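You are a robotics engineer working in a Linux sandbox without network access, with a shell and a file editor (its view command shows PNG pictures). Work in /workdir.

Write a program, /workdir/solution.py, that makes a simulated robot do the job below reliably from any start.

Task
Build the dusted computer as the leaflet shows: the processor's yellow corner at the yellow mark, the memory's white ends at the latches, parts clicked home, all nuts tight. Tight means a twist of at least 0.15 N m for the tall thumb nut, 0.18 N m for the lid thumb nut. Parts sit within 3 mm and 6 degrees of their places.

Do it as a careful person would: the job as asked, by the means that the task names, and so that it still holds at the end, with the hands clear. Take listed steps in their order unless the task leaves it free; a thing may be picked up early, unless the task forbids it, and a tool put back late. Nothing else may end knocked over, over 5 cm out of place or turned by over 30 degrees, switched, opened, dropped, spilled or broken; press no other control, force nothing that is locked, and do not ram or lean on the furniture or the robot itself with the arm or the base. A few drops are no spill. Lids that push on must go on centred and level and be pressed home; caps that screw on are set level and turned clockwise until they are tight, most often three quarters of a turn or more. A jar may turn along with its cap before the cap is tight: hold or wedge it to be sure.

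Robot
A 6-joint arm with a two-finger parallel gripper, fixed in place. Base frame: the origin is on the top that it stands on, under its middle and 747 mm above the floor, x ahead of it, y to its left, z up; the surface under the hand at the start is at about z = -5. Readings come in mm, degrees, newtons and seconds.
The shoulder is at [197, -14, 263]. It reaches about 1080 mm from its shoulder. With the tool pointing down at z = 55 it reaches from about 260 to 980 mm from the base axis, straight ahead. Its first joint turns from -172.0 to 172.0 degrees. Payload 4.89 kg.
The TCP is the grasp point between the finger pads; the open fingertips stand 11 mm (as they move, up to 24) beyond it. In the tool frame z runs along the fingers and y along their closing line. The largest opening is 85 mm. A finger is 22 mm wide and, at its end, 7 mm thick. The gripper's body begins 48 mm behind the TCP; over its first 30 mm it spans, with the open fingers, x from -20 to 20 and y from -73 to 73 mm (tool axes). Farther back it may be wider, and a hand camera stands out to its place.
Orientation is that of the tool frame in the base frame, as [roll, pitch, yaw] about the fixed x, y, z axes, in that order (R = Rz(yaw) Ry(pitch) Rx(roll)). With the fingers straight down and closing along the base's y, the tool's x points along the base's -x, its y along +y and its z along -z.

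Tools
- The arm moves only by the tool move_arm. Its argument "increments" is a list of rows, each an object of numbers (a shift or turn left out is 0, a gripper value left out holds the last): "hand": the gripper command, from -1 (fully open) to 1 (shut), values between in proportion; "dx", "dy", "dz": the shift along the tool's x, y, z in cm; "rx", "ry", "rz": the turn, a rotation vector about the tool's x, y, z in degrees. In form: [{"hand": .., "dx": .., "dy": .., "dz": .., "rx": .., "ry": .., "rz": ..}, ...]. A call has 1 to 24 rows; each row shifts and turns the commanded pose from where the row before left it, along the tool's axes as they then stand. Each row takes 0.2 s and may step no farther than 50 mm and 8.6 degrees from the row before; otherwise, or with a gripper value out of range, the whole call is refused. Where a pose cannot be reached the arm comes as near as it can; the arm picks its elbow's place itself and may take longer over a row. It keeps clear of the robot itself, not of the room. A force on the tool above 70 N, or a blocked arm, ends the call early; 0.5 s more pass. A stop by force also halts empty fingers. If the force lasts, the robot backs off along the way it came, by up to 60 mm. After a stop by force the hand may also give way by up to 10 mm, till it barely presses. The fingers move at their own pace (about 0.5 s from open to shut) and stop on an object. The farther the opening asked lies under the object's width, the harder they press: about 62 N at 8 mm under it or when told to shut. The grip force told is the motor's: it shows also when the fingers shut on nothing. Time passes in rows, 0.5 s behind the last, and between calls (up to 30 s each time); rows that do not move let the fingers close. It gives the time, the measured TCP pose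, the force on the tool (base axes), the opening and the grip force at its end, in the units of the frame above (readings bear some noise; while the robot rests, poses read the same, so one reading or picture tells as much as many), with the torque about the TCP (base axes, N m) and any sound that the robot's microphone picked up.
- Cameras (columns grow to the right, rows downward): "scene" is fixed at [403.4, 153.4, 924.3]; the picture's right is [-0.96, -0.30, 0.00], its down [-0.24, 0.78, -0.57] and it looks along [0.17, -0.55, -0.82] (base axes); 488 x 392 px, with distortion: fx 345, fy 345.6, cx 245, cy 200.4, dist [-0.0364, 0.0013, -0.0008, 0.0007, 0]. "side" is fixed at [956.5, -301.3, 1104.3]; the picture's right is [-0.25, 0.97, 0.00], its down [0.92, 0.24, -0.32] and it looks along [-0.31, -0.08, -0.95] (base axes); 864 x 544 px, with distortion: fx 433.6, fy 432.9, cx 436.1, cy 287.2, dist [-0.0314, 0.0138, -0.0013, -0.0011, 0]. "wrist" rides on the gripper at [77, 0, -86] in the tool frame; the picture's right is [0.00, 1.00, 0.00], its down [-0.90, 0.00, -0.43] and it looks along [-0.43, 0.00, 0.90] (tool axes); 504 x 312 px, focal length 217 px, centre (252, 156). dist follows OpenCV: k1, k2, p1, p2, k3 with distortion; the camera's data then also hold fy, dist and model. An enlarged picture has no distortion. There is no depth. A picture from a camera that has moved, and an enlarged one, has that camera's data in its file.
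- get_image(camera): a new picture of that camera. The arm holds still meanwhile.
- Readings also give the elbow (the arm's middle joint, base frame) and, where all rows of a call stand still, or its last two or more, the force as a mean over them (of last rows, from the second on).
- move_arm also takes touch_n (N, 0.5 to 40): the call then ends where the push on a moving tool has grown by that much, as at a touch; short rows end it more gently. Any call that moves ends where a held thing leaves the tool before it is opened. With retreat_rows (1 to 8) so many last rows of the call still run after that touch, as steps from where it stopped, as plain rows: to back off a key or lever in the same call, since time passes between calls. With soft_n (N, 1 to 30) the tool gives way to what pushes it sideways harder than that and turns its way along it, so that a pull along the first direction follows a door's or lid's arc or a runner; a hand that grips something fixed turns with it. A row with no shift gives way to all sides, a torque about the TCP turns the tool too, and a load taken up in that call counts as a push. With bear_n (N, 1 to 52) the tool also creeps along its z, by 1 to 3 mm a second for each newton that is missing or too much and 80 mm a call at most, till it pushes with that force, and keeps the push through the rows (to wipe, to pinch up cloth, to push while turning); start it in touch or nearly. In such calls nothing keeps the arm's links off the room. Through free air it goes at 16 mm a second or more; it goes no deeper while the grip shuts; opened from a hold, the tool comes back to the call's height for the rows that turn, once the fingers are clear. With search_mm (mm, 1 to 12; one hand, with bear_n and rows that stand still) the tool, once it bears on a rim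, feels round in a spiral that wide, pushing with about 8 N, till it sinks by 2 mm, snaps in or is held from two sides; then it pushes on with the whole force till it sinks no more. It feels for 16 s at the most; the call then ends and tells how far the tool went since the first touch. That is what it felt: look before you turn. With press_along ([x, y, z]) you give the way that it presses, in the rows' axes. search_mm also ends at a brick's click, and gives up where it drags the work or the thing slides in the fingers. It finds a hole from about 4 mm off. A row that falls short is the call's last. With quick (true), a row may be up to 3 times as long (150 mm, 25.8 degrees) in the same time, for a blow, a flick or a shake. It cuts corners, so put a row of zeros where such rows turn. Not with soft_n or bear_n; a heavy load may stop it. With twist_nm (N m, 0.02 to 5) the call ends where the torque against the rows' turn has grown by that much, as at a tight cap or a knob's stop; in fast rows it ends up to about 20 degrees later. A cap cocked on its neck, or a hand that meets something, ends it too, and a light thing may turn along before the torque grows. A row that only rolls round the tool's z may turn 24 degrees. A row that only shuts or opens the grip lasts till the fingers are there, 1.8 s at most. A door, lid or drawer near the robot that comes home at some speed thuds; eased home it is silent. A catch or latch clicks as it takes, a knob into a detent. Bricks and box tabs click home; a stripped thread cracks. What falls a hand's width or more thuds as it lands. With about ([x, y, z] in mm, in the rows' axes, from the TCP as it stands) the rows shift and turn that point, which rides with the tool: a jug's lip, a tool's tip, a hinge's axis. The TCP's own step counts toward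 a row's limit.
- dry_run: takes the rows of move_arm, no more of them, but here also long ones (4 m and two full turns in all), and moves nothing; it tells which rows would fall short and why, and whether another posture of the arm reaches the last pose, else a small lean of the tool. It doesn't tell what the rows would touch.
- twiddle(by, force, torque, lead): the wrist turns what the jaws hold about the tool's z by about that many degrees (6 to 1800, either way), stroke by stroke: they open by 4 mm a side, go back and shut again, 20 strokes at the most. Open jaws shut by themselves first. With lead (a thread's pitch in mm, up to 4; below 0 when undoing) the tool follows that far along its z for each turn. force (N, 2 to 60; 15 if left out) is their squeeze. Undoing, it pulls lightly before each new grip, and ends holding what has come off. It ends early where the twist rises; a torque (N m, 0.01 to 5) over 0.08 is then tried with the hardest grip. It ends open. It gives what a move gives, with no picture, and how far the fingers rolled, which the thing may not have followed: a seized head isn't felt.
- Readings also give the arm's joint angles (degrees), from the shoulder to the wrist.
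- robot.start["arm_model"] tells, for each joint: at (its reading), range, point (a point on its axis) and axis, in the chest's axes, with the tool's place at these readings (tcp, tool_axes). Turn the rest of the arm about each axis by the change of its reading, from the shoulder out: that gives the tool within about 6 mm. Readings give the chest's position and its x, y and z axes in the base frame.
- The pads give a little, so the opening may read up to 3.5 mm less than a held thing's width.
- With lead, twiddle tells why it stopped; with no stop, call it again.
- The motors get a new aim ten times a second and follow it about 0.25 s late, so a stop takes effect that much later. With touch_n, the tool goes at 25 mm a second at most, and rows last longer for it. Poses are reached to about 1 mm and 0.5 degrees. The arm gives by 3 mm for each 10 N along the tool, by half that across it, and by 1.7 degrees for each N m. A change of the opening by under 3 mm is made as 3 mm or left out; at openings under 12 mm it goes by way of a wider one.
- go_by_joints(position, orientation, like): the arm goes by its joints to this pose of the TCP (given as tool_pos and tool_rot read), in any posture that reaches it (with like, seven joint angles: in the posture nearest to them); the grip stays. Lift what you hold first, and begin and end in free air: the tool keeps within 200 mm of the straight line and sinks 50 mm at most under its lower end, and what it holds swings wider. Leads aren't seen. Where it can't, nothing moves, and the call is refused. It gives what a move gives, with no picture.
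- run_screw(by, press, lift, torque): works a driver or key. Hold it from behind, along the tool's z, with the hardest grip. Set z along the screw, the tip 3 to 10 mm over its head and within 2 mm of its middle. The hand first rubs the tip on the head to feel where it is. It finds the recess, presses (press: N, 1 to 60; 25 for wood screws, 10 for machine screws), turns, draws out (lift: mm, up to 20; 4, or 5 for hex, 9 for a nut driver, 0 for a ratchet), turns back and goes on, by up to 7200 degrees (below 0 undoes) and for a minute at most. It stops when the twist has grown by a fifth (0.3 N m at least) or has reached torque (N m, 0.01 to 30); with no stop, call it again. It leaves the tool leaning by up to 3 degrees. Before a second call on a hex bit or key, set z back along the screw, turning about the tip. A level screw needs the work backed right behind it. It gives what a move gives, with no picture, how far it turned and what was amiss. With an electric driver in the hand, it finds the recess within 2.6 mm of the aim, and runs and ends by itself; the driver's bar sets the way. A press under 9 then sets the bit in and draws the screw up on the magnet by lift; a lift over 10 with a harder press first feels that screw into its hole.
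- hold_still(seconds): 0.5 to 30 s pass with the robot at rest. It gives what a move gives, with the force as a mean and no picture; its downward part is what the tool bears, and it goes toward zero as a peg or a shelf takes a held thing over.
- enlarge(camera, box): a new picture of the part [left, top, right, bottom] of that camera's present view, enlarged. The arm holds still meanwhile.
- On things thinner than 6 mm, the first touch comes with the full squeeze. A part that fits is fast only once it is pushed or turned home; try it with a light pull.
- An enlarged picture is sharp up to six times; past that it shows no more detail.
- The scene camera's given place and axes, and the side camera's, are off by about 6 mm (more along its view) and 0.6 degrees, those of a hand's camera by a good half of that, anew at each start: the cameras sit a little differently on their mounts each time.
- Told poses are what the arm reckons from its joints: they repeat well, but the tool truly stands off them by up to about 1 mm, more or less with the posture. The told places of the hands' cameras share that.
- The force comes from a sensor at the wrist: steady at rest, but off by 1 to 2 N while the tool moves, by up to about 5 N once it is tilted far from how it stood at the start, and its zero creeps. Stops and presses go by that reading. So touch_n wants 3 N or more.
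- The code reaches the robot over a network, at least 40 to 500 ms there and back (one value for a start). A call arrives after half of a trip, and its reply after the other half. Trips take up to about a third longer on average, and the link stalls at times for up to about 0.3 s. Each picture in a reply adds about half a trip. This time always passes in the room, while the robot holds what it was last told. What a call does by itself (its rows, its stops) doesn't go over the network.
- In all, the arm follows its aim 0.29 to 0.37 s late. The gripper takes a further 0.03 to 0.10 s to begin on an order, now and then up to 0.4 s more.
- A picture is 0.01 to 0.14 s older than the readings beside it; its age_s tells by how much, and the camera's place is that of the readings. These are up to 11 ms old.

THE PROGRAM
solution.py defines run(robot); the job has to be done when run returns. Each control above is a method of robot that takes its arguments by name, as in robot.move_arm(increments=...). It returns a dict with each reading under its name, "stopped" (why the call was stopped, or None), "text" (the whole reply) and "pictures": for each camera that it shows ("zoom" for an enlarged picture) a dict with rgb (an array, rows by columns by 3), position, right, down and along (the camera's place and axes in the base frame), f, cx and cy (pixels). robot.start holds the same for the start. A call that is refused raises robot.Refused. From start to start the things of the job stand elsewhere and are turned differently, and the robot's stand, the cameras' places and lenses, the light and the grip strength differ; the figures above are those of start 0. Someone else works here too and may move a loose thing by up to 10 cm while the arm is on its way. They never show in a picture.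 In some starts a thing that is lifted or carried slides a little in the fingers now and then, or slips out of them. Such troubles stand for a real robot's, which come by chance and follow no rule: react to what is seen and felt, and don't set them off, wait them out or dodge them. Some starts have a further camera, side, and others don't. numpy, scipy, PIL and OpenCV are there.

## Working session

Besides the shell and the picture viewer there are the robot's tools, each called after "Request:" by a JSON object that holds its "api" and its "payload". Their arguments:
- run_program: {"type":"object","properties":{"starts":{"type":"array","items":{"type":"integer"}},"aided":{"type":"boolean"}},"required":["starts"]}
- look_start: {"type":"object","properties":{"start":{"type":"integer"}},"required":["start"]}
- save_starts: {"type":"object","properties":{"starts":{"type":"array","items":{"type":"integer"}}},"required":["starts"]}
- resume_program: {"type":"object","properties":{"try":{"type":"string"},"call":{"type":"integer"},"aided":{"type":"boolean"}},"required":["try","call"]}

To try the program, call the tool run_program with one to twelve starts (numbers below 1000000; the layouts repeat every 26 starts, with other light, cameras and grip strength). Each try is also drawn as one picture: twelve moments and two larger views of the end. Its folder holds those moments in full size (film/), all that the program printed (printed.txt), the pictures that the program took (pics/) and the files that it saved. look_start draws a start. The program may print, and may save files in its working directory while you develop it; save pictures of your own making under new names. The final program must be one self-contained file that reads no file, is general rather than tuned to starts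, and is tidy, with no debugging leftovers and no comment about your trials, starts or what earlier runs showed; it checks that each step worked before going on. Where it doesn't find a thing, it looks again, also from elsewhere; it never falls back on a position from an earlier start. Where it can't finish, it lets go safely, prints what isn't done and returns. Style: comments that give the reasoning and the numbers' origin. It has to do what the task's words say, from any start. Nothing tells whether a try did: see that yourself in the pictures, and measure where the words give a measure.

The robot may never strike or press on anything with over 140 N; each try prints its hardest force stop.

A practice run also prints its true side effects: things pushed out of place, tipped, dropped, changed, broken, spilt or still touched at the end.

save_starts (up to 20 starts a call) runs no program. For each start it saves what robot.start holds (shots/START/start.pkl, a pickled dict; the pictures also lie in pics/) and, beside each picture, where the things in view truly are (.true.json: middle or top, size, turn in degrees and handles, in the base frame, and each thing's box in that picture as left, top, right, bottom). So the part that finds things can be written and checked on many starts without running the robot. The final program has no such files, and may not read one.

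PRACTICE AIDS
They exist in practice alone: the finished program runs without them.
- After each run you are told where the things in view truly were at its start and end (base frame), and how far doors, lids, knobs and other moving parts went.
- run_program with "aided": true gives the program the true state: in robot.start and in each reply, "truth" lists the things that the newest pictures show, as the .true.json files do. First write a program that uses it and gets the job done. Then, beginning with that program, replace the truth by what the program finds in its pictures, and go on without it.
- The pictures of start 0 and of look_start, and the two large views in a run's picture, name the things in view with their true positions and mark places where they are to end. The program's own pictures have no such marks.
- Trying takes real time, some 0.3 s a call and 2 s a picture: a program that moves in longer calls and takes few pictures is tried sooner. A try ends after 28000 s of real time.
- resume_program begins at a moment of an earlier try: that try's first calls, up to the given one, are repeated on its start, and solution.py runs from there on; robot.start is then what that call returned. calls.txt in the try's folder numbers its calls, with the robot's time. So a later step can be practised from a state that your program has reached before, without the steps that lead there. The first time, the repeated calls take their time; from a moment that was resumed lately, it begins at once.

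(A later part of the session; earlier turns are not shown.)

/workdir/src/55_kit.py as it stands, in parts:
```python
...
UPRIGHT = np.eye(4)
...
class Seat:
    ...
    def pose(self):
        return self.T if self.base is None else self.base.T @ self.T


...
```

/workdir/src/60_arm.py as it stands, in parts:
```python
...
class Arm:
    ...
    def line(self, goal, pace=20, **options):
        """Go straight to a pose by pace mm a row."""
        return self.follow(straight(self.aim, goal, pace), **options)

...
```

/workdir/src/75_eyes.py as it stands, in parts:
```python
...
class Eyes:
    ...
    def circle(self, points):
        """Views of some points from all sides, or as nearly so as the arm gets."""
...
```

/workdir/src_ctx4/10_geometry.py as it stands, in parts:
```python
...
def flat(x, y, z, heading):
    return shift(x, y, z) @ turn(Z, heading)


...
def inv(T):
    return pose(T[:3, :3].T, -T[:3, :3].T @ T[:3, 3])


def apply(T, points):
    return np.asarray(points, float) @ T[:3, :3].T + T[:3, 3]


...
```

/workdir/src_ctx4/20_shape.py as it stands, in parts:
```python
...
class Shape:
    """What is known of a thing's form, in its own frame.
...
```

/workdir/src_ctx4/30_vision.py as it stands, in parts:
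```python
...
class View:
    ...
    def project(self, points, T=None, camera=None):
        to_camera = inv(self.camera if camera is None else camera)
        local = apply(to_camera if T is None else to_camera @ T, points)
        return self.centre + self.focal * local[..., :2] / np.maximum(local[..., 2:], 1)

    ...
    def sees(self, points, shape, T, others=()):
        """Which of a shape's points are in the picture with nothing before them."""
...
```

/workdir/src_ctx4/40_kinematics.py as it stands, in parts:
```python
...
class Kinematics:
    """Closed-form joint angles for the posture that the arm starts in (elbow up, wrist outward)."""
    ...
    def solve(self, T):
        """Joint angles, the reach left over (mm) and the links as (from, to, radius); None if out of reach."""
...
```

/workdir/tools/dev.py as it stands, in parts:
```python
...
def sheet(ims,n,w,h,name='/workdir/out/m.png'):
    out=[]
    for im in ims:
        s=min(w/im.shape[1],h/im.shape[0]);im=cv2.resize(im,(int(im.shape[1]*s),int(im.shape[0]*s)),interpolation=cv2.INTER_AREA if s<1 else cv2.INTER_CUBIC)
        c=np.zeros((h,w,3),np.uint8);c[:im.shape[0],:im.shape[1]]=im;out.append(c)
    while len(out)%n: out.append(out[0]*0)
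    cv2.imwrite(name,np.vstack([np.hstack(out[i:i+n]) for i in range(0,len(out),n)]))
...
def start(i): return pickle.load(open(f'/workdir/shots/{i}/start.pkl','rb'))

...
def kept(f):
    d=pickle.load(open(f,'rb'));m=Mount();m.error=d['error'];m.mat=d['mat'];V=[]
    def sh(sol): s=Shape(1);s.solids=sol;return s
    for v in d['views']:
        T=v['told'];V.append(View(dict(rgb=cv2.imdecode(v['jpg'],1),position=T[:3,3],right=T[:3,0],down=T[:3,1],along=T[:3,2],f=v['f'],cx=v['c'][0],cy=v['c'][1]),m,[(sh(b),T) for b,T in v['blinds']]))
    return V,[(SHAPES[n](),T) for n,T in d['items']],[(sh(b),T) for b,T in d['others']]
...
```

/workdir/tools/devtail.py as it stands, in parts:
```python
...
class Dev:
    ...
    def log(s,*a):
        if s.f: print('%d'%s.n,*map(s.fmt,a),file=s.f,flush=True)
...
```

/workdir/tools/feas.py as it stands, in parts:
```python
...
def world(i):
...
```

Request:
{"api": "run_program", "payload": {"starts": [1,3,6,8,17,24], "aided": true}}

```text
start 1: the program ran to its end; ended at 2750 s after 2135 calls; force stops 0; side effects: none; picture: runs/027_start1/film.png
truly, at the start (base frame, mm): computer frame middle [760.0, -185.0, 42.0], turned 177.0 degrees; processor middle [391.0, -305.0, 18.0], turned -175.0 degrees; heat sink middle [1056.0, 8.0, 6.0], turned 89.0 degrees; window lid middle [1083.0, -194.0, 4.0], turned 111.0 degrees; tall thumb nut middle [564.0, -37.0, 1.0], turned 131.0 degrees; tall thumb nut middle [570.0, -128.0, 1.0], turned 151.0 degrees; cooling fan middle [877.0, -11.0, -3.0], turned -80.0 degrees; memory stick middle [581.0, -248.0, 10.0], turned -175.0 degrees; memory stick middle [541.0, -252.0, 10.0], turned -175.0 degrees; network card middle [446.0, -260.0, 18.0], turned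 95.0 degrees; power module middle [427.0, -64.0, -4.0], turned -100.0 degrees; solid state drive middle [497.0, -256.0, 28.0], turned -175.0 degrees; lid thumb nut middle [508.0, -14.0, -2.0], turned -172.0 degrees; lid thumb nut middle [433.0, -141.0, -2.0], turned 132.0 degrees; parts holder middle [477.0, -257.0, 3.0], turned -175.0 degrees
truly, at the end (base frame, mm): computer frame middle [759.0, -182.0, 42.0], turned 176.0 degrees; processor middle [797.0, -203.0, 14.0], turned 176.0 degrees; heat sink middle [798.0, -203.0, 31.0], turned 175.0 degrees; window lid middle [758.0, -183.0, 94.0], turned 176.0 degrees; tall thumb nut middle [794.0, -247.0, 37.0], turned -2.0 degrees; tall thumb nut middle [800.0, -159.0, 38.0], turned 131.0 degrees; cooling fan middle [798.0, -203.0, 47.0], turned -95.0 degrees; memory stick middle [740.0, -193.0, 25.0], turned 176.0 degrees; memory stick middle [714.0, -191.0, 25.0], turned 176.0 degrees; network card middle [824.0, -117.0, 34.0], turned 176.0 degrees; power module middle [742.0, -106.0, 26.0], turned -4.0 degrees; solid state drive middle [665.0, -176.0, 38.0], turned 176.0 degrees; lid thumb nut middle [632.0, -263.0, 93.0], turned 48.0 degrees; lid thumb nut middle [872.0, -116.0, 92.0], turned 89.0 degrees; leaflet middle [766.0, -522.0, 123.0], turned 177.0 degrees; parts holder middle [477.0, -257.0, 3.0], turned -175.0 degrees
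Trouble with the tall nut: the tall nut was not where it should be.
Trouble with the tall nut: it slipped out of the fingers.
Trouble with the tall nut: it slipped out of the fingers.
Trouble with the power module: the power module was not where it should be.
Trouble with the power module: the power module was not where it should be.
Trouble with the power module: it slipped out of the fingers.
Trouble with the power module: the power module was not where it should be.
Trouble with the lid nut: the arm was stopped on its way.
Trouble with the lid: it caught on something as it was lifted.
Trouble with the lid: it caught on something as it was lifted.
Trouble with the lid: it caught on something as it was lifted.
Trouble with the lid: it caught on something as it was lifted.
Trouble with the lid: it caught on something as it was lifted.
Trouble with the lid: it caught on something as it was lifted.
Trouble with the lid: it caught on something as it was lifted.
Trouble with the lid: it caught on something as it was lifted.
Trouble with the lid: it caught on something as it was lifted.
Trouble with the lid: it caught on something as it was lifted.
Trouble with the lid: it caught on something as it was lifted.
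Stopped, because the lid could not be built in. Not done: lid, lid nut.

start 3: the program ran to its end; ended at 1768 s after 1292 calls; force stops 0; side effects: none; picture: runs/027_start3/film.png
truly, at the start (base frame, mm): computer frame middle [702.0, -343.0, 44.0], turned 174.0 degrees; processor middle [317.0, -385.0, 19.0], turned 168.0 degrees; heat sink middle [1008.0, -200.0, 7.0], turned -171.0 degrees; window lid middle [1014.0, -404.0, 6.0], turned 158.0 degrees; tall thumb nut middle [617.0, -190.0, 2.0], turned -89.0 degrees; tall thumb nut middle [537.0, -207.0, 2.0], turned -58.0 degrees; cooling fan middle [771.0, -151.0, -1.0], turned -123.0 degrees; memory stick middle [515.0, -387.0, 12.0], turned 168.0 degrees; memory stick middle [476.0, -378.0, 12.0], turned 168.0 degrees; network card middle [383.0, -358.0, 20.0], turned 78.0 degrees; power module middle [443.0, -139.0, -3.0], turned -112.0 degrees; solid state drive middle [433.0, -369.0, 30.0], turned 168.0 degrees; lid thumb nut middle [347.0, -193.0, -1.0], turned -11.0 degrees; lid thumb nut middle [361.0, -110.0, -1.0], turned -151.0 degrees; parts holder middle [414.0, -365.0, 4.0], turned 168.0 degrees; leaflet middle [640.0, -615.0, 124.0], turned 171.0 degrees
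truly, at the end (base frame, mm): computer frame middle [701.0, -342.0, 44.0], turned 174.0 degrees; processor middle [740.0, -364.0, 15.0], turned 174.0 degrees; heat sink middle [739.0, -364.0, 32.0], turned 175.0 degrees; window lid middle [701.0, -342.0, 96.0], turned 174.0 degrees; tall thumb nut middle [744.0, -320.0, 38.0], turned -147.0 degrees; tall thumb nut middle [735.0, -408.0, 38.0], turned 163.0 degrees; cooling fan middle [739.0, -364.0, 48.0], turned -95.0 degrees; memory stick middle [682.0, -353.0, 27.0], turned 174.0 degrees; memory stick middle [656.0, -350.0, 27.0], turned 175.0 degrees; network card middle [768.0, -278.0, 35.0], turned 174.0 degrees; power module middle [687.0, -266.0, 28.0], turned 174.0 degrees; solid state drive middle [608.0, -333.0, 39.0], turned 174.0 degrees; lid thumb nut middle [830.0, -265.0, 93.0], turned -88.0 degrees; lid thumb nut middle [573.0, -420.0, 93.0], turned 141.0 degrees; leaflet middle [640.0, -615.0, 124.0], turned 171.0 degrees
Trouble with the tall nut: the tall nut was not where it should be.
Trouble with the lid nut: the lid nut was not where it should be.
The computer is built.

start 6: the program ran to its end; ended at 2174 s after 1625 calls; force stops 0; side effects: none; picture: runs/027_start6/film.png
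truly, at the start (base frame, mm): computer frame middle [769.0, -189.0, 52.0], turned -174.0 degrees; processor middle [401.0, -277.0, 27.0], turned -171.0 degrees; heat sink middle [991.0, 36.0, 15.0], turned 152.0 degrees; window lid middle [1052.0, -151.0, 14.0], turned -174.0 degrees; tall thumb nut middle [594.0, 34.0, 10.0], turned -47.0 degrees; tall thumb nut middle [529.0, -74.0, 10.0], turned -20.0 degrees; cooling fan middle [752.0, 49.0, 7.0], turned 102.0 degrees; memory stick middle [586.0, -206.0, 20.0], turned -171.0 degrees; memory stick middle [547.0, -212.0, 20.0], turned -171.0 degrees; network card middle [453.0, -228.0, 28.0], turned 99.0 degrees; power module middle [473.0, -325.0, 5.0], turned -153.0 degrees; solid state drive middle [503.0, -219.0, 38.0], turned -171.0 degrees; lid thumb nut middle [362.0, -82.0, 7.0], turned 131.0 degrees; lid thumb nut middle [413.0, -24.0, 7.0], turned 174.0 degrees; parts holder middle [484.0, -223.0, 12.0], turned -171.0 degrees
truly, at the end (base frame, mm): computer frame middle [767.0, -189.0, 52.0], turned -173.0 degrees; processor middle [809.0, -203.0, 23.0], turned -173.0 degrees; heat sink middle [809.0, -204.0, 41.0], turned -174.0 degrees; window lid middle [767.0, -190.0, 104.0], turned -173.0 degrees; tall thumb nut middle [814.0, -247.0, 46.0], turned -52.0 degrees; tall thumb nut middle [804.0, -159.0, 47.0], turned 102.0 degrees; cooling fan middle [809.0, -204.0, 56.0], turned 96.0 degrees; memory stick middle [751.0, -203.0, 35.0], turned -173.0 degrees; memory stick middle [725.0, -206.0, 35.0], turned -173.0 degrees; network card middle [819.0, -113.0, 43.0], turned -173.0 degrees; power module middle [736.0, -118.0, 36.0], turned -173.0 degrees; solid state drive middle [674.0, -200.0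, 47.0], turned -173.0 degrees; lid thumb nut middle [876.0, -86.0, 101.0], turned 24.0 degrees; lid thumb nut middle [658.0, -293.0, 101.0], turned 104.0 degrees; leaflet middle [877.0, -437.0, 132.0], turned -178.0 degrees
Trouble with the fan: the fan was not where it should be.
Trouble with the power module: the fingers met something beside it.
Trouble with the power module: it does not go into its place.
Trouble with the power module: it does not go into its place.
Trouble with the power module: the power module was not where it should be.
Trouble with the drive: it does not go into its place.
Trouble with the drive: it does not go into its place.
The computer is built.

start 8: the program ran to its end; ended at 63 s after 79 calls; force stops 0; side effects: none; picture: runs/027_start8/film.png
truly, at the start (base frame, mm): computer frame middle [261.0, 362.0, 42.0], turned 101.0 degrees; processor middle [187.0, 796.0, 18.0], turned 85.0 degrees; heat sink middle [458.0, 277.0, 6.0], turned 95.0 degrees; window lid middle [391.0, 40.0, 4.0], turned -111.0 degrees; tall thumb nut middle [442.0, 477.0, 1.0], turned -9.0 degrees; tall thumb nut middle [407.0, 587.0, 1.0], turned 27.0 degrees; cooling fan middle [474.0, 402.0, -3.0], turned 127.0 degrees; memory stick middle [211.0, 599.0, 10.0], turned 85.0 degrees; memory stick middle [214.0, 639.0, 10.0], turned 85.0 degrees; network card middle [222.0, 734.0, 18.0], turned -5.0 degrees; power module middle [121.0, 790.0, -4.0], turned 140.0 degrees; solid state drive middle [218.0, 683.0, 28.0], turned 85.0 degrees; lid thumb nut middle [369.0, 732.0, -2.0], turned -177.0 degrees; lid thumb nut middle [369.0, 790.0, -2.0], turned -55.0 degrees
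truly, at the end (base frame, mm): computer frame middle [261.0, 362.0, 42.0], turned 101.0 degrees; processor middle [187.0, 796.0, 18.0], turned 85.0 degrees; heat sink middle [458.0, 277.0, 6.0], turned 95.0 degrees; window lid middle [391.0, 40.0, 4.0], turned -111.0 degrees; tall thumb nut middle [442.0, 477.0, 1.0], turned -9.0 degrees; tall thumb nut middle [407.0, 587.0, 1.0], turned 27.0 degrees; cooling fan middle [474.0, 402.0, -3.0], turned 127.0 degrees; memory stick middle [211.0, 599.0, 10.0], turned 85.0 degrees; memory stick middle [214.0, 639.0, 10.0], turned 85.0 degrees; network card middle [222.0, 734.0, 18.0], turned -5.0 degrees; power module middle [121.0, 790.0, -4.0], turned 140.0 degrees; solid state drive middle [218.0, 683.0, 28.0], turned 85.0 degrees; lid thumb nut middle [369.0, 732.0, -2.0], turned -177.0 degrees; lid thumb nut middle [369.0, 790.0, -2.0], turned -55.0 degrees; leaflet middle [-17.0, 450.0, 123.0], turned 95.0 degrees
Stopped, because the arm was stopped on its way. Not done: processor, heat sink, tall nut, tall nut, fan, memory stick, memory stick, network card, power module, drive, lid, lid nut, lid nut.

start 17: the program ran to its end; ended at 1605 s after 1165 calls; force stops 0; side effects: none; picture: runs/027_start17/film.png
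truly, at the start (base frame, mm): computer frame middle [721.0, -170.0, 46.0], turned 180.0 degrees; processor middle [330.0, -163.0, 21.0], turned 167.0 degrees; heat sink middle [1077.0, -11.0, 9.0], turned -139.0 degrees; window lid middle [1067.0, -190.0, 8.0], turned 176.0 degrees; tall thumb nut middle [552.0, 39.0, 4.0], turned 5.0 degrees; tall thumb nut middle [625.0, 1.0, 4.0], turned 84.0 degrees; cooling fan middle [911.0, 33.0, 1.0], turned 10.0 degrees; memory stick middle [528.0, -169.0, 14.0], turned 167.0 degrees; memory stick middle [489.0, -160.0, 14.0], turned 167.0 degrees; network card middle [396.0, -138.0, 22.0], turned 77.0 degrees; power module middle [452.0, 53.0, -1.0], turned 131.0 degrees; solid state drive middle [446.0, -150.0, 32.0], turned 167.0 degrees; lid thumb nut middle [361.0, 71.0, 1.0], turned 72.0 degrees; lid thumb nut middle [223.0, -72.0, -1.0], turned 73.0 degrees
truly, at the end (base frame, mm): computer frame middle [720.0, -170.0, 46.0], turned 180.0 degrees; processor middle [760.0, -188.0, 17.0], turned 180.0 degrees; heat sink middle [760.0, -190.0, 34.0], turned 179.0 degrees; window lid middle [720.0, -170.0, 98.0], turned 180.0 degrees; tall thumb nut middle [760.0, -145.0, 41.0], turned -66.0 degrees; tall thumb nut middle [759.0, -233.0, 40.0], turned -166.0 degrees; cooling fan middle [760.0, -190.0, 50.0], turned -1.0 degrees; memory stick middle [702.0, -182.0, 29.0], turned 180.0 degrees; memory stick middle [676.0, -182.0, 29.0], turned 180.0 degrees; network card middle [780.0, -101.0, 37.0], turned 179.0 degrees; power module middle [698.0, -95.0, 30.0], turned 180.0 degrees; solid state drive middle [626.0, -170.0, 41.0], turned 180.0 degrees; lid thumb nut middle [599.0, -260.0, 95.0], turned -5.0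 degrees; lid thumb nut middle [840.0, -81.0, 95.0], turned -28.0 degrees; leaflet middle [743.0, -471.0, 126.0], turned 172.0 degrees
The computer is built.

start 24: the program ran to its end; ended at 50 s after 62 calls; force stops 0; side effects: none; picture: runs/027_start24/film.png
truly, at the start (base frame, mm): computer frame middle [358.0, -487.0, 50.0], turned -168.0 degrees; processor middle [288.0, -75.0, 25.0], turned 89.0 degrees; heat sink middle [554.0, -781.0, 13.0], turned -21.0 degrees; window lid middle [335.0, -878.0, 12.0], turned 25.0 degrees; tall thumb nut middle [498.0, -319.0, 9.0], turned 146.0 degrees; tall thumb nut middle [466.0, -243.0, 9.0], turned -29.0 degrees; cooling fan middle [516.0, -646.0, 5.0], turned 10.0 degrees; memory stick middle [325.0, -270.0, 18.0], turned 89.0 degrees; memory stick middle [325.0, -230.0, 18.0], turned 89.0 degrees; network card middle [327.0, -134.0, 26.0], turned -1.0 degrees; power module middle [532.0, -262.0, 3.0], turned 20.0 degrees; solid state drive middle [326.0, -186.0, 36.0], turned 89.0 degrees; lid thumb nut middle [501.0, -66.0, 5.0], turned 105.0 degrees; lid thumb nut middle [522.0, -129.0, 5.0], turned -149.0 degrees
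truly, at the end (base frame, mm): computer frame middle [358.0, -487.0, 50.0], turned -168.0 degrees; processor middle [288.0, -75.0, 25.0], turned 89.0 degrees; heat sink middle [554.0, -781.0, 13.0], turned -21.0 degrees; window lid middle [335.0, -878.0, 12.0], turned 25.0 degrees; tall thumb nut middle [498.0, -319.0, 9.0], turned 146.0 degrees; tall thumb nut middle [466.0, -243.0, 9.0], turned -29.0 degrees; cooling fan middle [516.0, -646.0, 5.0], turned 10.0 degrees; memory stick middle [325.0, -270.0, 18.0], turned 89.0 degrees; memory stick middle [325.0, -230.0, 18.0], turned 89.0 degrees; network card middle [327.0, -134.0, 26.0], turned -1.0 degrees; power module middle [532.0, -262.0, 3.0], turned 20.0 degrees; solid state drive middle [326.0, -186.0, 36.0], turned 89.0 degrees; lid thumb nut middle [501.0, -66.0, 5.0], turned 105.0 degrees; lid thumb nut middle [522.0, -129.0, 5.0], turned -149.0 degrees
Stopped, because the leaflet is nowhere to be seen. Not done: processor, heat sink, tall nut, tall nut, fan, memory stick, memory stick, network card, power module, drive, lid, lid nut, lid nut.
```

```bash
cd /workdir
W=260 bash tools/lg hints 40 runs/027_start8 | tail -8; echo; W=230 bash tools/lg hints 40 runs/027_start24; grep -h "end real" runs/027*/log.txt; grep -n TROUBLE runs/027*/log.txt | cut -c1-110 | grep -v "lid it caught"
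```

```text
56   . move_ 8 t38 <-4.2 4.0 198.8|179.9 0.7 140.7> F [-0.5 -0.5 -0.9] w 85.3 0
62   . move_ 12 t42 <-52.6 -93.0 161.5|179.7 -40.1 60.9> F [-0.1 0.9 0.3] w 85.3 0.1
68   . move_ 7 t44 <3.1 3.5 198.8|179.5 -0.2 40.5> F [-0.4 -0.7 0] w 85.3 0.1
74   . move_ 7 t47 <-11.2 1.7 198.4|179.7 -5.3 -9.1> F [0.2 -0.7 -0.1] w 85.3 0.1
77 calib frame <261.1 362.1 -9.5|0 0.1 100.8> sup 0.9 12397 merit 0 err [0.1 0.23 0.52] 7 [0.69 1.39 5.46 -0.07 0.17 -0.22]
78   . move_ 6 t60 <-5.4 -30.8 310.2|179.6 -12.0 -14.4> F [-0.1 -0.2 -1.1] w 85.3 0 the upper arm leant on something, up to 43 N hardest press of base, trunk or arm so far: 37 N stops so far: 1 stopped in row 5: the arm was blocked (upper arm on something outs
79   . move_ 3 touch_n=8 t63 <-8.6 -43.6 341.2|-179.9 -11.7 -14.6> F [0.8 -0.6 -0.8] w 85.3 0.1 the upper arm leant on something, up to 102 N hardest press of base, trunk or arm so far: 101 N stops so far: 2 stopped in row 3: the arm was blocked (upper arm on 
79 end real 67.29

6 hints [[0.73 [362.99 -489.57]] [0.72 [359.77 -488.6]] [0.79 [354.67 -480.79]]]
7   . move_ 9 t12 <385.8 -452.6 432.2|-180.0 -19.9 -138.5> F [0.2 0.8 0.2] w 85.0 0.1
17 find frame <356.6 -489.6 -4.9|0 0 -167.8> sup 0.55 1795 merit 0.49 err [-1.39 -2.65 -2.93]
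18   . move_ 1 t19 <-35.8 -20.0 430.2|179.9 -19.7 29.3> F [-0.6 -0.9 0.6] w 85.0 0
29   . move_ 12 t26 <-19.7 36.6 431.2|179.9 -19.9 -61.1> F [0.1 -0.9 -0.9] w 85.0 0
40   . move_ 12 t34 <38.1 21.6 430.4|-179.9 -20.2 -151.2> F [-0.5 1.0 -0.4] w 85.0 0.1
51   . move_ 11 t42 <27.6 -32.1 430.0|180.0 -20.0 129.1> F [-1.3 0.7 -0.1] w 85.0 0.1
61 find holder <327.6 -164.0 1.8|0 0 89.1> sup 0.67 681 merit 0.65 
61 find leaflet <224.7 -737.7 1.8|0 0 25.3> sup 0.5 122 merit 0.4 
62   . move_ 3 touch_n=8 t49 <28.0 -32.2 490.2|180.0 -19.9 129.1> F [-1.4 0.5 -0.2] w 85.0 0.1
62 end real 53.71
2135 end real 2430.07
1165 end real 1447.43
62 end real 53.71
1292 end real 1588.47
1625 end real 2386.28
79 end real 67.29
runs/027_start1/log.txt:214:472 TROUBLE tall nut the tall nut was not where it should be
runs/027_start1/log.txt:277:567 TROUBLE tall nut it slipped out of the fingers
runs/027_start1/log.txt:312:625 TROUBLE tall nut it slipped out of the fingers
runs/027_start1/log.txt:725:1086 TROUBLE power module the power module was not where it should be
runs/027_start1/log.txt:753:1136 TROUBLE power module the power module was not where it should be
runs/027_start1/log.txt:791:1195 TROUBLE power module it slipped out of the fingers
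runs/027_start1/log.txt:818:1241 TROUBLE power module the power module was not where it should be
runs/027_start1/log.txt:1057:1530 TROUBLE lid nut the arm was stopped on its way
runs/027_start3/log.txt:222:484 TROUBLE tall nut the tall nut was not where it should be
runs/027_start3/log.txt:808:1149 TROUBLE lid nut the lid nut was not where it should be
runs/027_start6/log.txt:427:545 TROUBLE fan the fan was not where it should be
runs/027_start6/log.txt:624:797 TROUBLE power module the fingers met something beside it
runs/027_start6/log.txt:684:886 TROUBLE power module it does not go into its place
runs/027_start6/log.txt:705:934 TROUBLE power module it does not go into its place
runs/027_start6/log.txt:728:986 TROUBLE power module the power module was not where it should be
runs/027_start6/log.txt:895:1180 TROUBLE drive it does not go into its place
runs/027_start6/log.txt:1010:1302 TROUBLE drive it does not go into its place
```

```bash
cd /workdir && cat tools/v.py; R=runs/027_start24 python3 tools/v.py 2 756 468 survey
```

```text
"v.py ncols w h [raw] files: overlays of kept views"
exec(open('/workdir/tools/dev.py').read())
ims=[];raw='raw' in sys.argv
import glob,os
R=os.environ.get('R') or sorted(glob.glob('/workdir/runs/*/'))[-1]
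files=[g for f in sys.argv[4:] if f!='raw' for g in ([f] if os.path.exists(f) else sorted(glob.glob(R+'/v*'+f+'*')))]
for f in files:
    V,items,others=kept(f)
    for v in V[-1:] if items else V:
        sc=min(int(sys.argv[2])/v.size[0],int(sys.argv[3])/v.size[1])
        im=v.rgb[...,::-1];im=(255*np.clip(im/max(60,np.percentile(im,99.5)),0,1)**.8).astype(np.uint8)
        im=cv2.resize(im,None,fx=sc,fy=sc,interpolation=cv2.INTER_AREA if sc<1 else cv2.INTER_CUBIC)
        for k,(s,T) in enumerate([] if raw else items):
            for x,y in v.outline(s,T,others+items[:k]+items[k+1:])[1]*sc-.5: cv2.circle(im,(int(x*16),int(y*16)),10,((255,0,255),(0,255,255),(255,255,0))[k%3],-1,cv2.LINE_AA,4)
        cv2.putText(im,f.split('start')[-1][:-4],(4,14),0,0.45,(0,255,255),1);ims.append(im)
sheet(ims,*map(int,sys.argv[1:4]))
```

View /workdir/out/m.png

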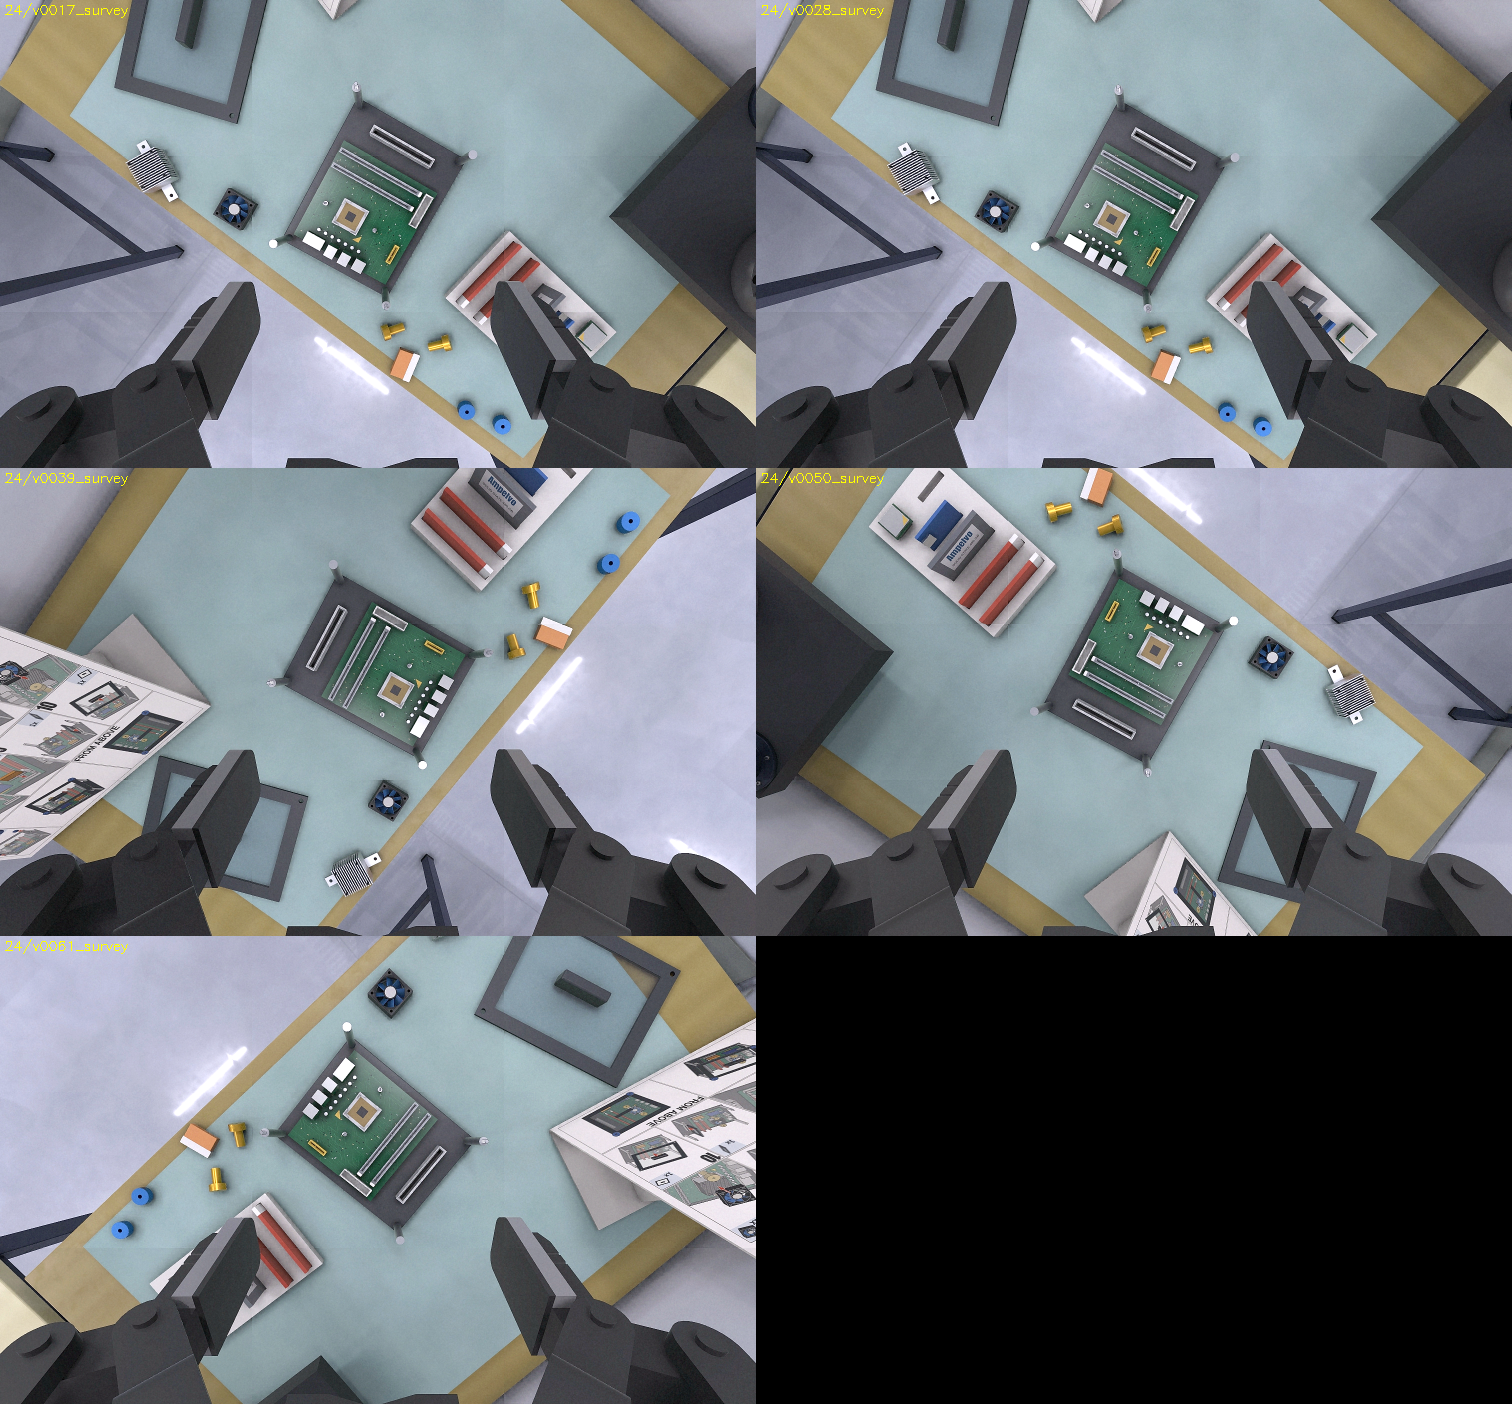

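```bash
cd /workdir && tail -3 runs/027_start8/log.txt | cut -c1-600; ls runs/027_start8/film | tail -4; tail -3 runs/027_start8/calls.txt | cut -c1-300
```

```text
78   . move_ 6 t60 <-5.4 -30.8 310.2|179.6 -12.0 -14.4> F [-0.10 -0.20 -1.10] w 85.30 0.00 the upper arm leant on something, up to 43 N hardest press of base, trunk or arm so far: 37 N stops so far: 1 stopped in row 5: the arm was blocked (upper arm on something outside); the commanded pose is now the measured one
79   . move_ 3 touch_n=8 t63 <-8.6 -43.6 341.2|-179.9 -11.7 -14.6> F [0.80 -0.60 -0.80] w 85.30 0.10 the upper arm leant on something, up to 102 N hardest press of base, trunk or arm so far: 101 N stops so far: 2 stopped in row 3: the arm was blocked (upper arm on something outside); the commanded pose is now the measured one
79 end real 67.29
08_42s.png
09_48s.png
10_60s.png
11_63s.png
77 48.1 s enlarge
78 60.0 s move_arm
79 63.1 s move_arm
```

View /workdir/runs/027_start8/film.png

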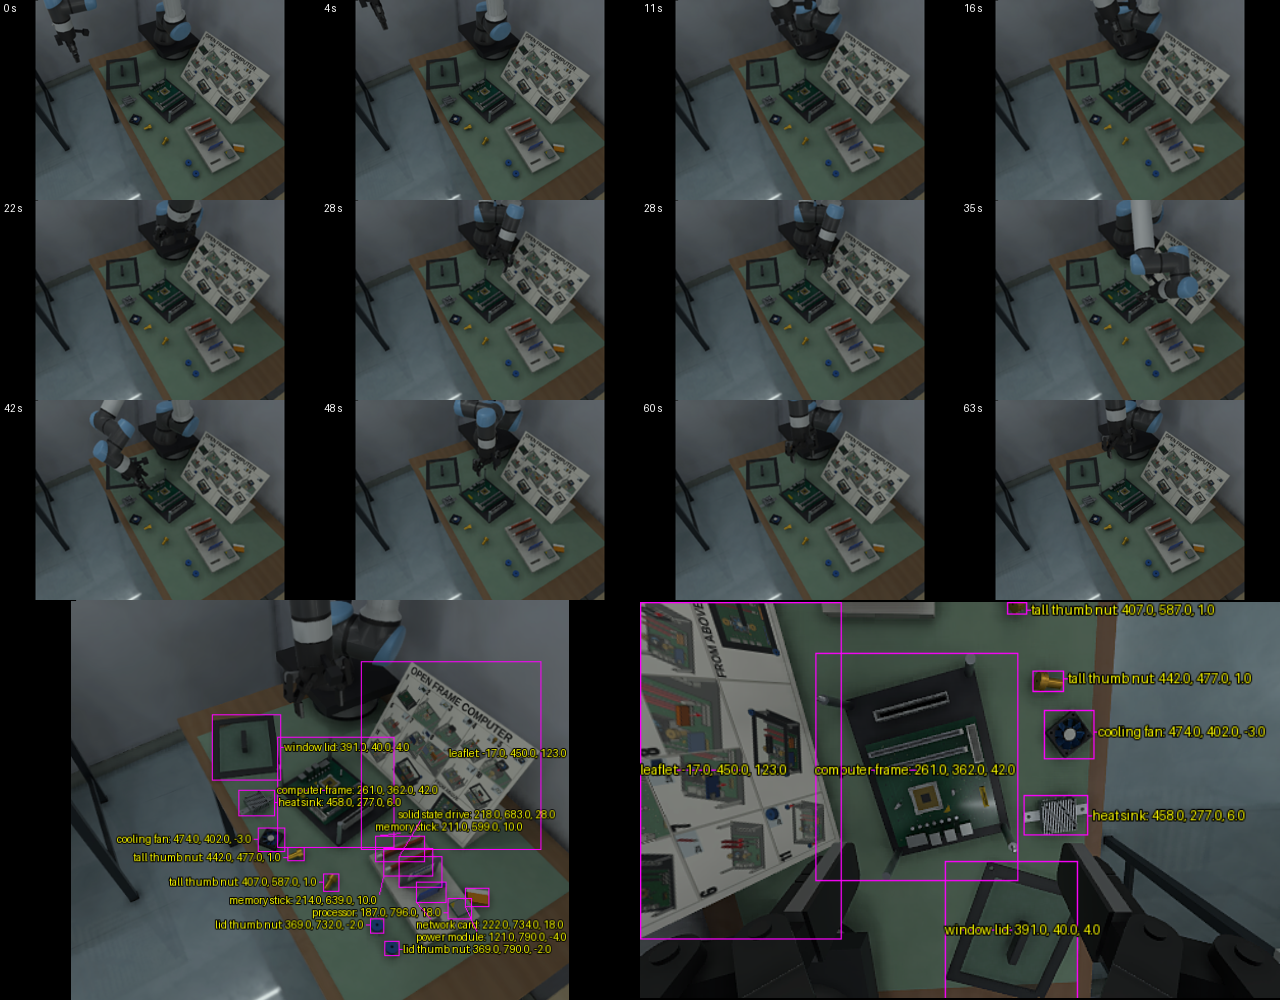

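```bash
cd /workdir && cat > /tmp/l.py <<'EOF'
__name__='x';exec(open('/workdir/tools/feas.py').read())
K=Kinematics(start(0))
F=flat(261.1,362.1,-9.5,100.8)
def P(x,y,z,r,p,w): return pose(Rotation.from_euler('xyz',[r,p,w],degrees=True).as_matrix(),(x,y,z))
L=flat(-17,450,-9.5,95)
for T in (P(-11.2,1.7,198.4,179.7,-5.3,-9.1),P(-5.4,-30.8,310.2,179.6,-12.0,-14.4),P(-8.6,-43.6,341.2,-179.9,-11.7,-14.6)):
    j,s,links=K.solve(F@T);print(j,links[0][1],apply(inv(L),links[0][1]),apply(inv(L),links[0][0]))
ims=[]
for i in (8,24,1,3,6,17):
    V=[kept(f)[0][0] for f in sorted(glob.glob(f'runs/027_start{i}/v*survey*'))]
    b=world(i);c=b.frame.T[:3,3]
    xs=np.arange(-750,750,3.);G=np.dstack([*np.meshgrid(xs+c[0],c[1]-xs),np.full((500,500),c[2])])
    S=[]
    for v in V:
        px=v.project(G);ok=v.sees(G.reshape(-1,3),Shape(1),UPRIGHT).reshape(500,500)
        im=cv2.remap(v.rgb[...,::-1],np.float32(px-.5),None,1).astype(float);im[~ok]=np.nan;S.append(im)
    im=np.nan_to_num(np.nanmedian(S,0));im=np.uint8(np.clip(im*200/np.percentile(im,97),0,255))
    def q(p): return (int((p[0]-c[0]+750)/3),int((c[1]-p[1]+750)/3))
    cv2.circle(im,q((60,0)),4,(0,0,255),-1)
    if b.leaflet.T is not None:
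        cv2.line(im,q(apply(b.leaflet.T,(-900,250,0))),q(apply(b.leaflet.T,(900,250,0))),(0,0,255))
        cv2.line(im,q(apply(b.leaflet.T,(-210,-96,0))),q(apply(b.leaflet.T,(210,-96,0))),(255,0,255))
    if i==8: cv2.circle(im,q(K.solve(F@P(-5.4,-30.8,310.2,179.6,-12.0,-14.4))[2][0][1]),20,(0,255,255))
    cv2.putText(im,str(i),(5,20),0,.7,(0,255,255));ims.append(im)
sheet(ims,3,500,500)
EOF
python3 /tmp/l.py 2>&1 | grep -v -i "warn\|nanmed"
```

```text
[ 38.16  -3.96   0.   136.15 135.59  85.92 126.59] [-45.9   87.31 687.25] [-358.79   60.4   696.75] [-342.75   35.85  272.7 ]
[ 33.64 -13.27   0.   126.21 120.59  80.72 127.9 ] [-95.5   57.58 676.91] [-384.08  112.4   686.41] [-337.32   26.78  272.7 ]
[ 32.4  -13.61   0.   121.37 114.66  80.52 126.76] [-96.28  59.63 676.33] [-381.97  113.    685.83] [-335.96   24.21  272.7 ]
```

View /workdir/out/m.png

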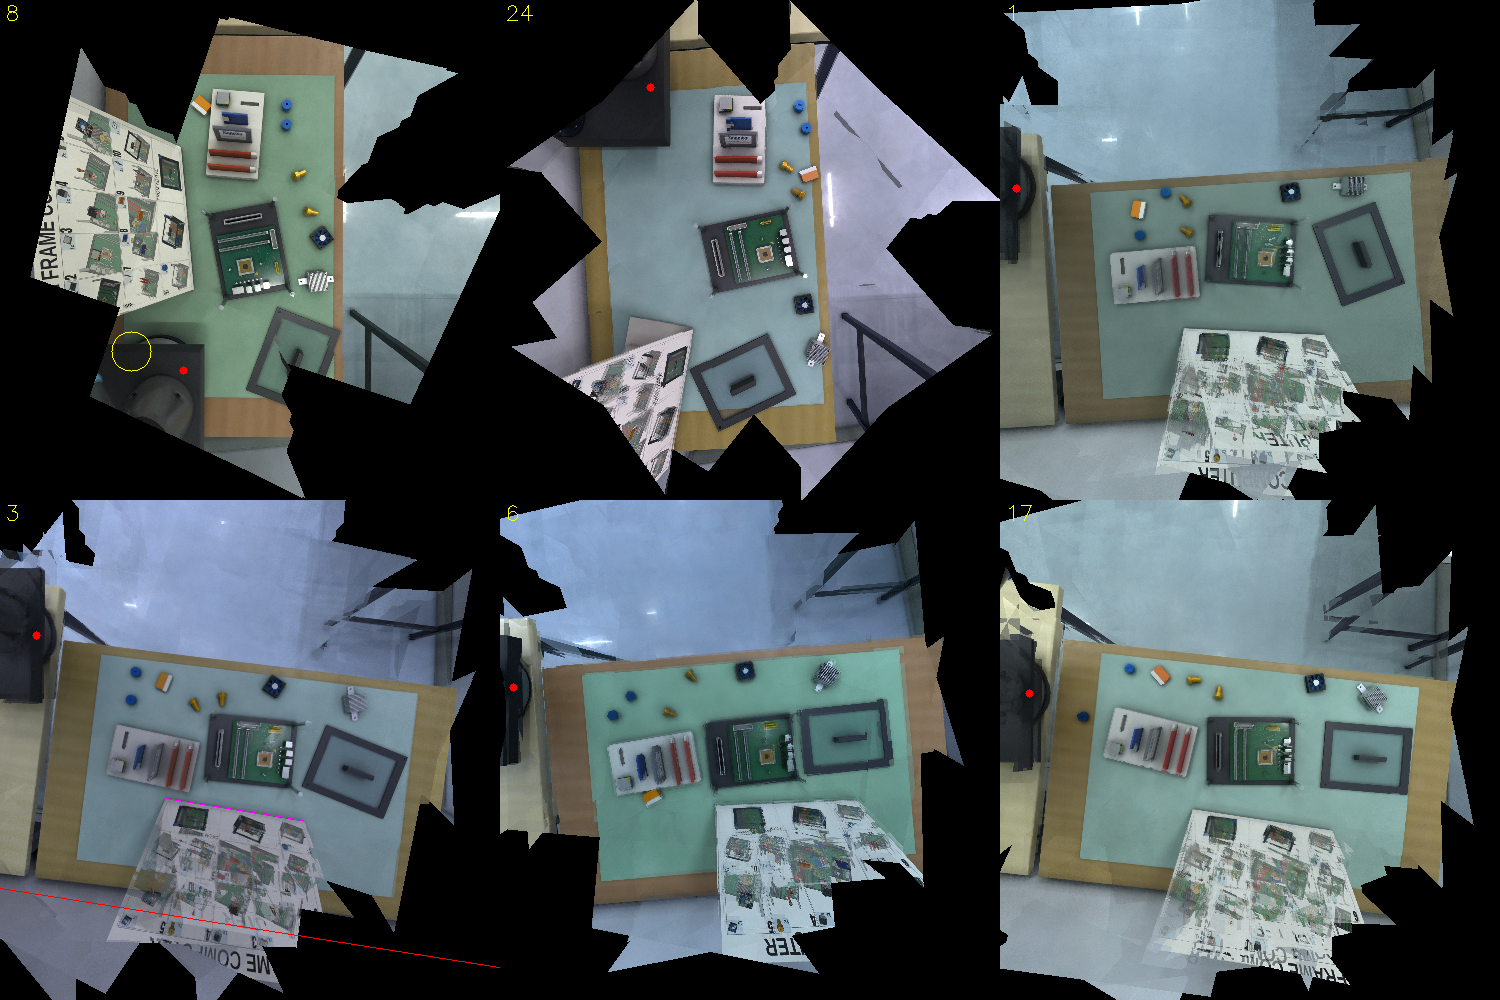

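```bash
cd /workdir && cat > tools/tr <<'EOF'
#!/bin/bash
# tr run line before after
sed -n "$(($2-$3)),$(($2+$4))p" /workdir/runs/$1/log.txt | awk '/refit/{k=$1 $2 $3 $4; if(k==last && !ENVIRON["ALL"]) next; last=k} /^  File|^    |=====/{next} {print}' | sed 's/the force on the tool changed by as much as was asked; the commanded pose now lies on the row.s line, as far along as the tool got/TOUCH/; s/\(\.[0-9]\)0\b/\1/g; s/-0\.0\b/0/g; s/\b0\.0\b/0/g; s/  \. move_/m/; s/stopped in row/row/' | cut -c1-${W:-210}
EOF
chmod +x tools/tr; tools/tr 027_start1 214 9 0; tools/tr 027_start1 228 6 6 | grep -v "^[0-9]* m"; echo;  tools/tr 027_start3 222 7 20 | grep -v "check\|round" | sed -n '1,8p;16,18p'; echo; tools/tr 027_start3 808 3 20 | grep -v "check\|round" | sed -n '1,4p;12,13p'
```

```text
464 m 1 t487 <-39.9 -26.0 80.2|-179.8 0.2 139.6> F [1.2 -0.3 -1.0] w 36.8 0
465 m 1 t488 <-39.9 -26.1 80.4|-179.8 0.1 139.7> F [0.8 -0.5 -0.4] w 24.4 51.0
466 m 15 bear_n=3 twist_nm=0.3 t492 <-40.0 -26.6 79.6|-179.9 0 -160.4> F [4.6 -2.9 1.5] w 24.4 50.7
466 twist 0 300.2
467 m 1 t494 <-40.0 -26.6 79.6|180.0 0 -160.6> F [1.2 -0.6 -1.3] w 36.4 0
468 m 7 touch_n=5 t496 <-40.0 -25.9 128.2|180.0 0 -160.6> F [1.6 -0.1 -0.5] w 36.4 0
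469 m 1 t498 <-39.9 -26.0 128.0|180.0 0 -160.5> F [1.0 0 -0.7] w 85.2 0
472 refit tall nut <800.6 -161.0 18.9|-0.2 0.1 56.5> sup 0.9 153 merit 0.6 err [-0.41 0.07 -0.63] by [-0.17 0.76 0.25 -0.18 0.12 0]
472 TROUBLE tall nut the tall nut was not where it should be
513 check frame <759.5 -184.1 -9.6|0 0 176.7> sup 0.9 10687 merit 0 err [-0.45 -0.17 0.43]
513 check processor <798.7 -204.7 11.5|0 0.1 176.5> sup 0 0 merit 0 err [-0.3 -0.73 0]
513 check heat sink <798.5 -203.7 16.2|0.1 -0.1 176.5> sup 0.79 3480 merit 0 err [-0.47 0.35 0.18]
513 locate tall nut <801.2 -160.5 19.6|-0.1 -0.3 56.3> sup 0.88 1066 merit 0.84 err [0.08 0.47 0.05]
513 check fan <876.8 -11.7 -9.7|-0.3 0.1 9.3> sup 0.88 1931 merit 0 err [-0.15 -0.64 0.34]
513 check memory stick <582.8 -246.6 -6.6|-0.4 5.2 -175.4> sup 0.9 297 merit 0 err [0.3 1.17 0.29]
513 check lid <1082.7 -195.1 -9.8|-0.1 0 110.3> sup 0.91 2908 merit 0 err [-0.34 -1.1 0.19]

478 m 2 t537 <-40.0 -26.4 80.4|-179.8 0.1 -70.3> F [0 -1.1 2.8] w 23.2 54.7
478 twist 0.01
479 m 1 t538 <-39.8 -26.2 79.3|-179.8 0.1 -70.4> F [-0.7 -0.1 0.1] w 37.2 0
480 m 7 touch_n=5 t541 <-39.4 -26.8 129.5|-179.8 0.1 -70.3> F [-0.4 -0.3 -0.3] w 37.2 0.1
481 m 1 t543 <-39.4 -26.8 129.4|-179.8 0.1 -70.3> F [-0.5 -0.3 -0.3] w 84.8 0.1
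484 refit tall nut <744.5 -321.4 20.2|0.1 0 -95.6> sup 0.82 156 merit 0.68 err [-0.57 -0.43 -1.34] by [0.7 0.03 0.26 0.12 0.01 0]
484 TROUBLE tall nut the tall nut was not where it should be
485 m 24 t551 <-6.0 -83.7 166.4|-176.6 -24.1 112.4> F [-1.8 -0.1 1.5] w 84.8 0.1
525 locate tall nut <744.6 -320.8 22.1|-0.4 0 70.6> sup 0.75 1071 merit 0.68 err [-0.5 0.26 0.56]

1146 m 1 t1541 <120.4 90.0 170.8|-179.7 -0.1 39.9> F [-1.0 -0.1 -0.4] w 85.1 0.1
1149 refit lid nut <573.4 -419.8 85.6|0 0.1 -35.6> sup 0.7 170 merit 0.7 err [0.4 0.17 -1.89] by [-0.64 0.16 0.29 0.01 0.1 0]
1149 TROUBLE lid nut the lid nut was not where it should be
1150 m 10 t1545 <141.4 22.9 171.5|-179.7 -25.0 106.2> F [-3.0 0.3 1.9] w 85.1 0.2
1188 m 1 t1581 <132.9 90.4 184.6|-179.9 -4.7 176.2> F [-1.4 -0.2 0.4] w 40.0 0
1189 m 24 t1587 <124.6 89.8 171.0|-179.8 1.8 8.1> F [-0.4 -0.3 0.3] w 40.0 0
```

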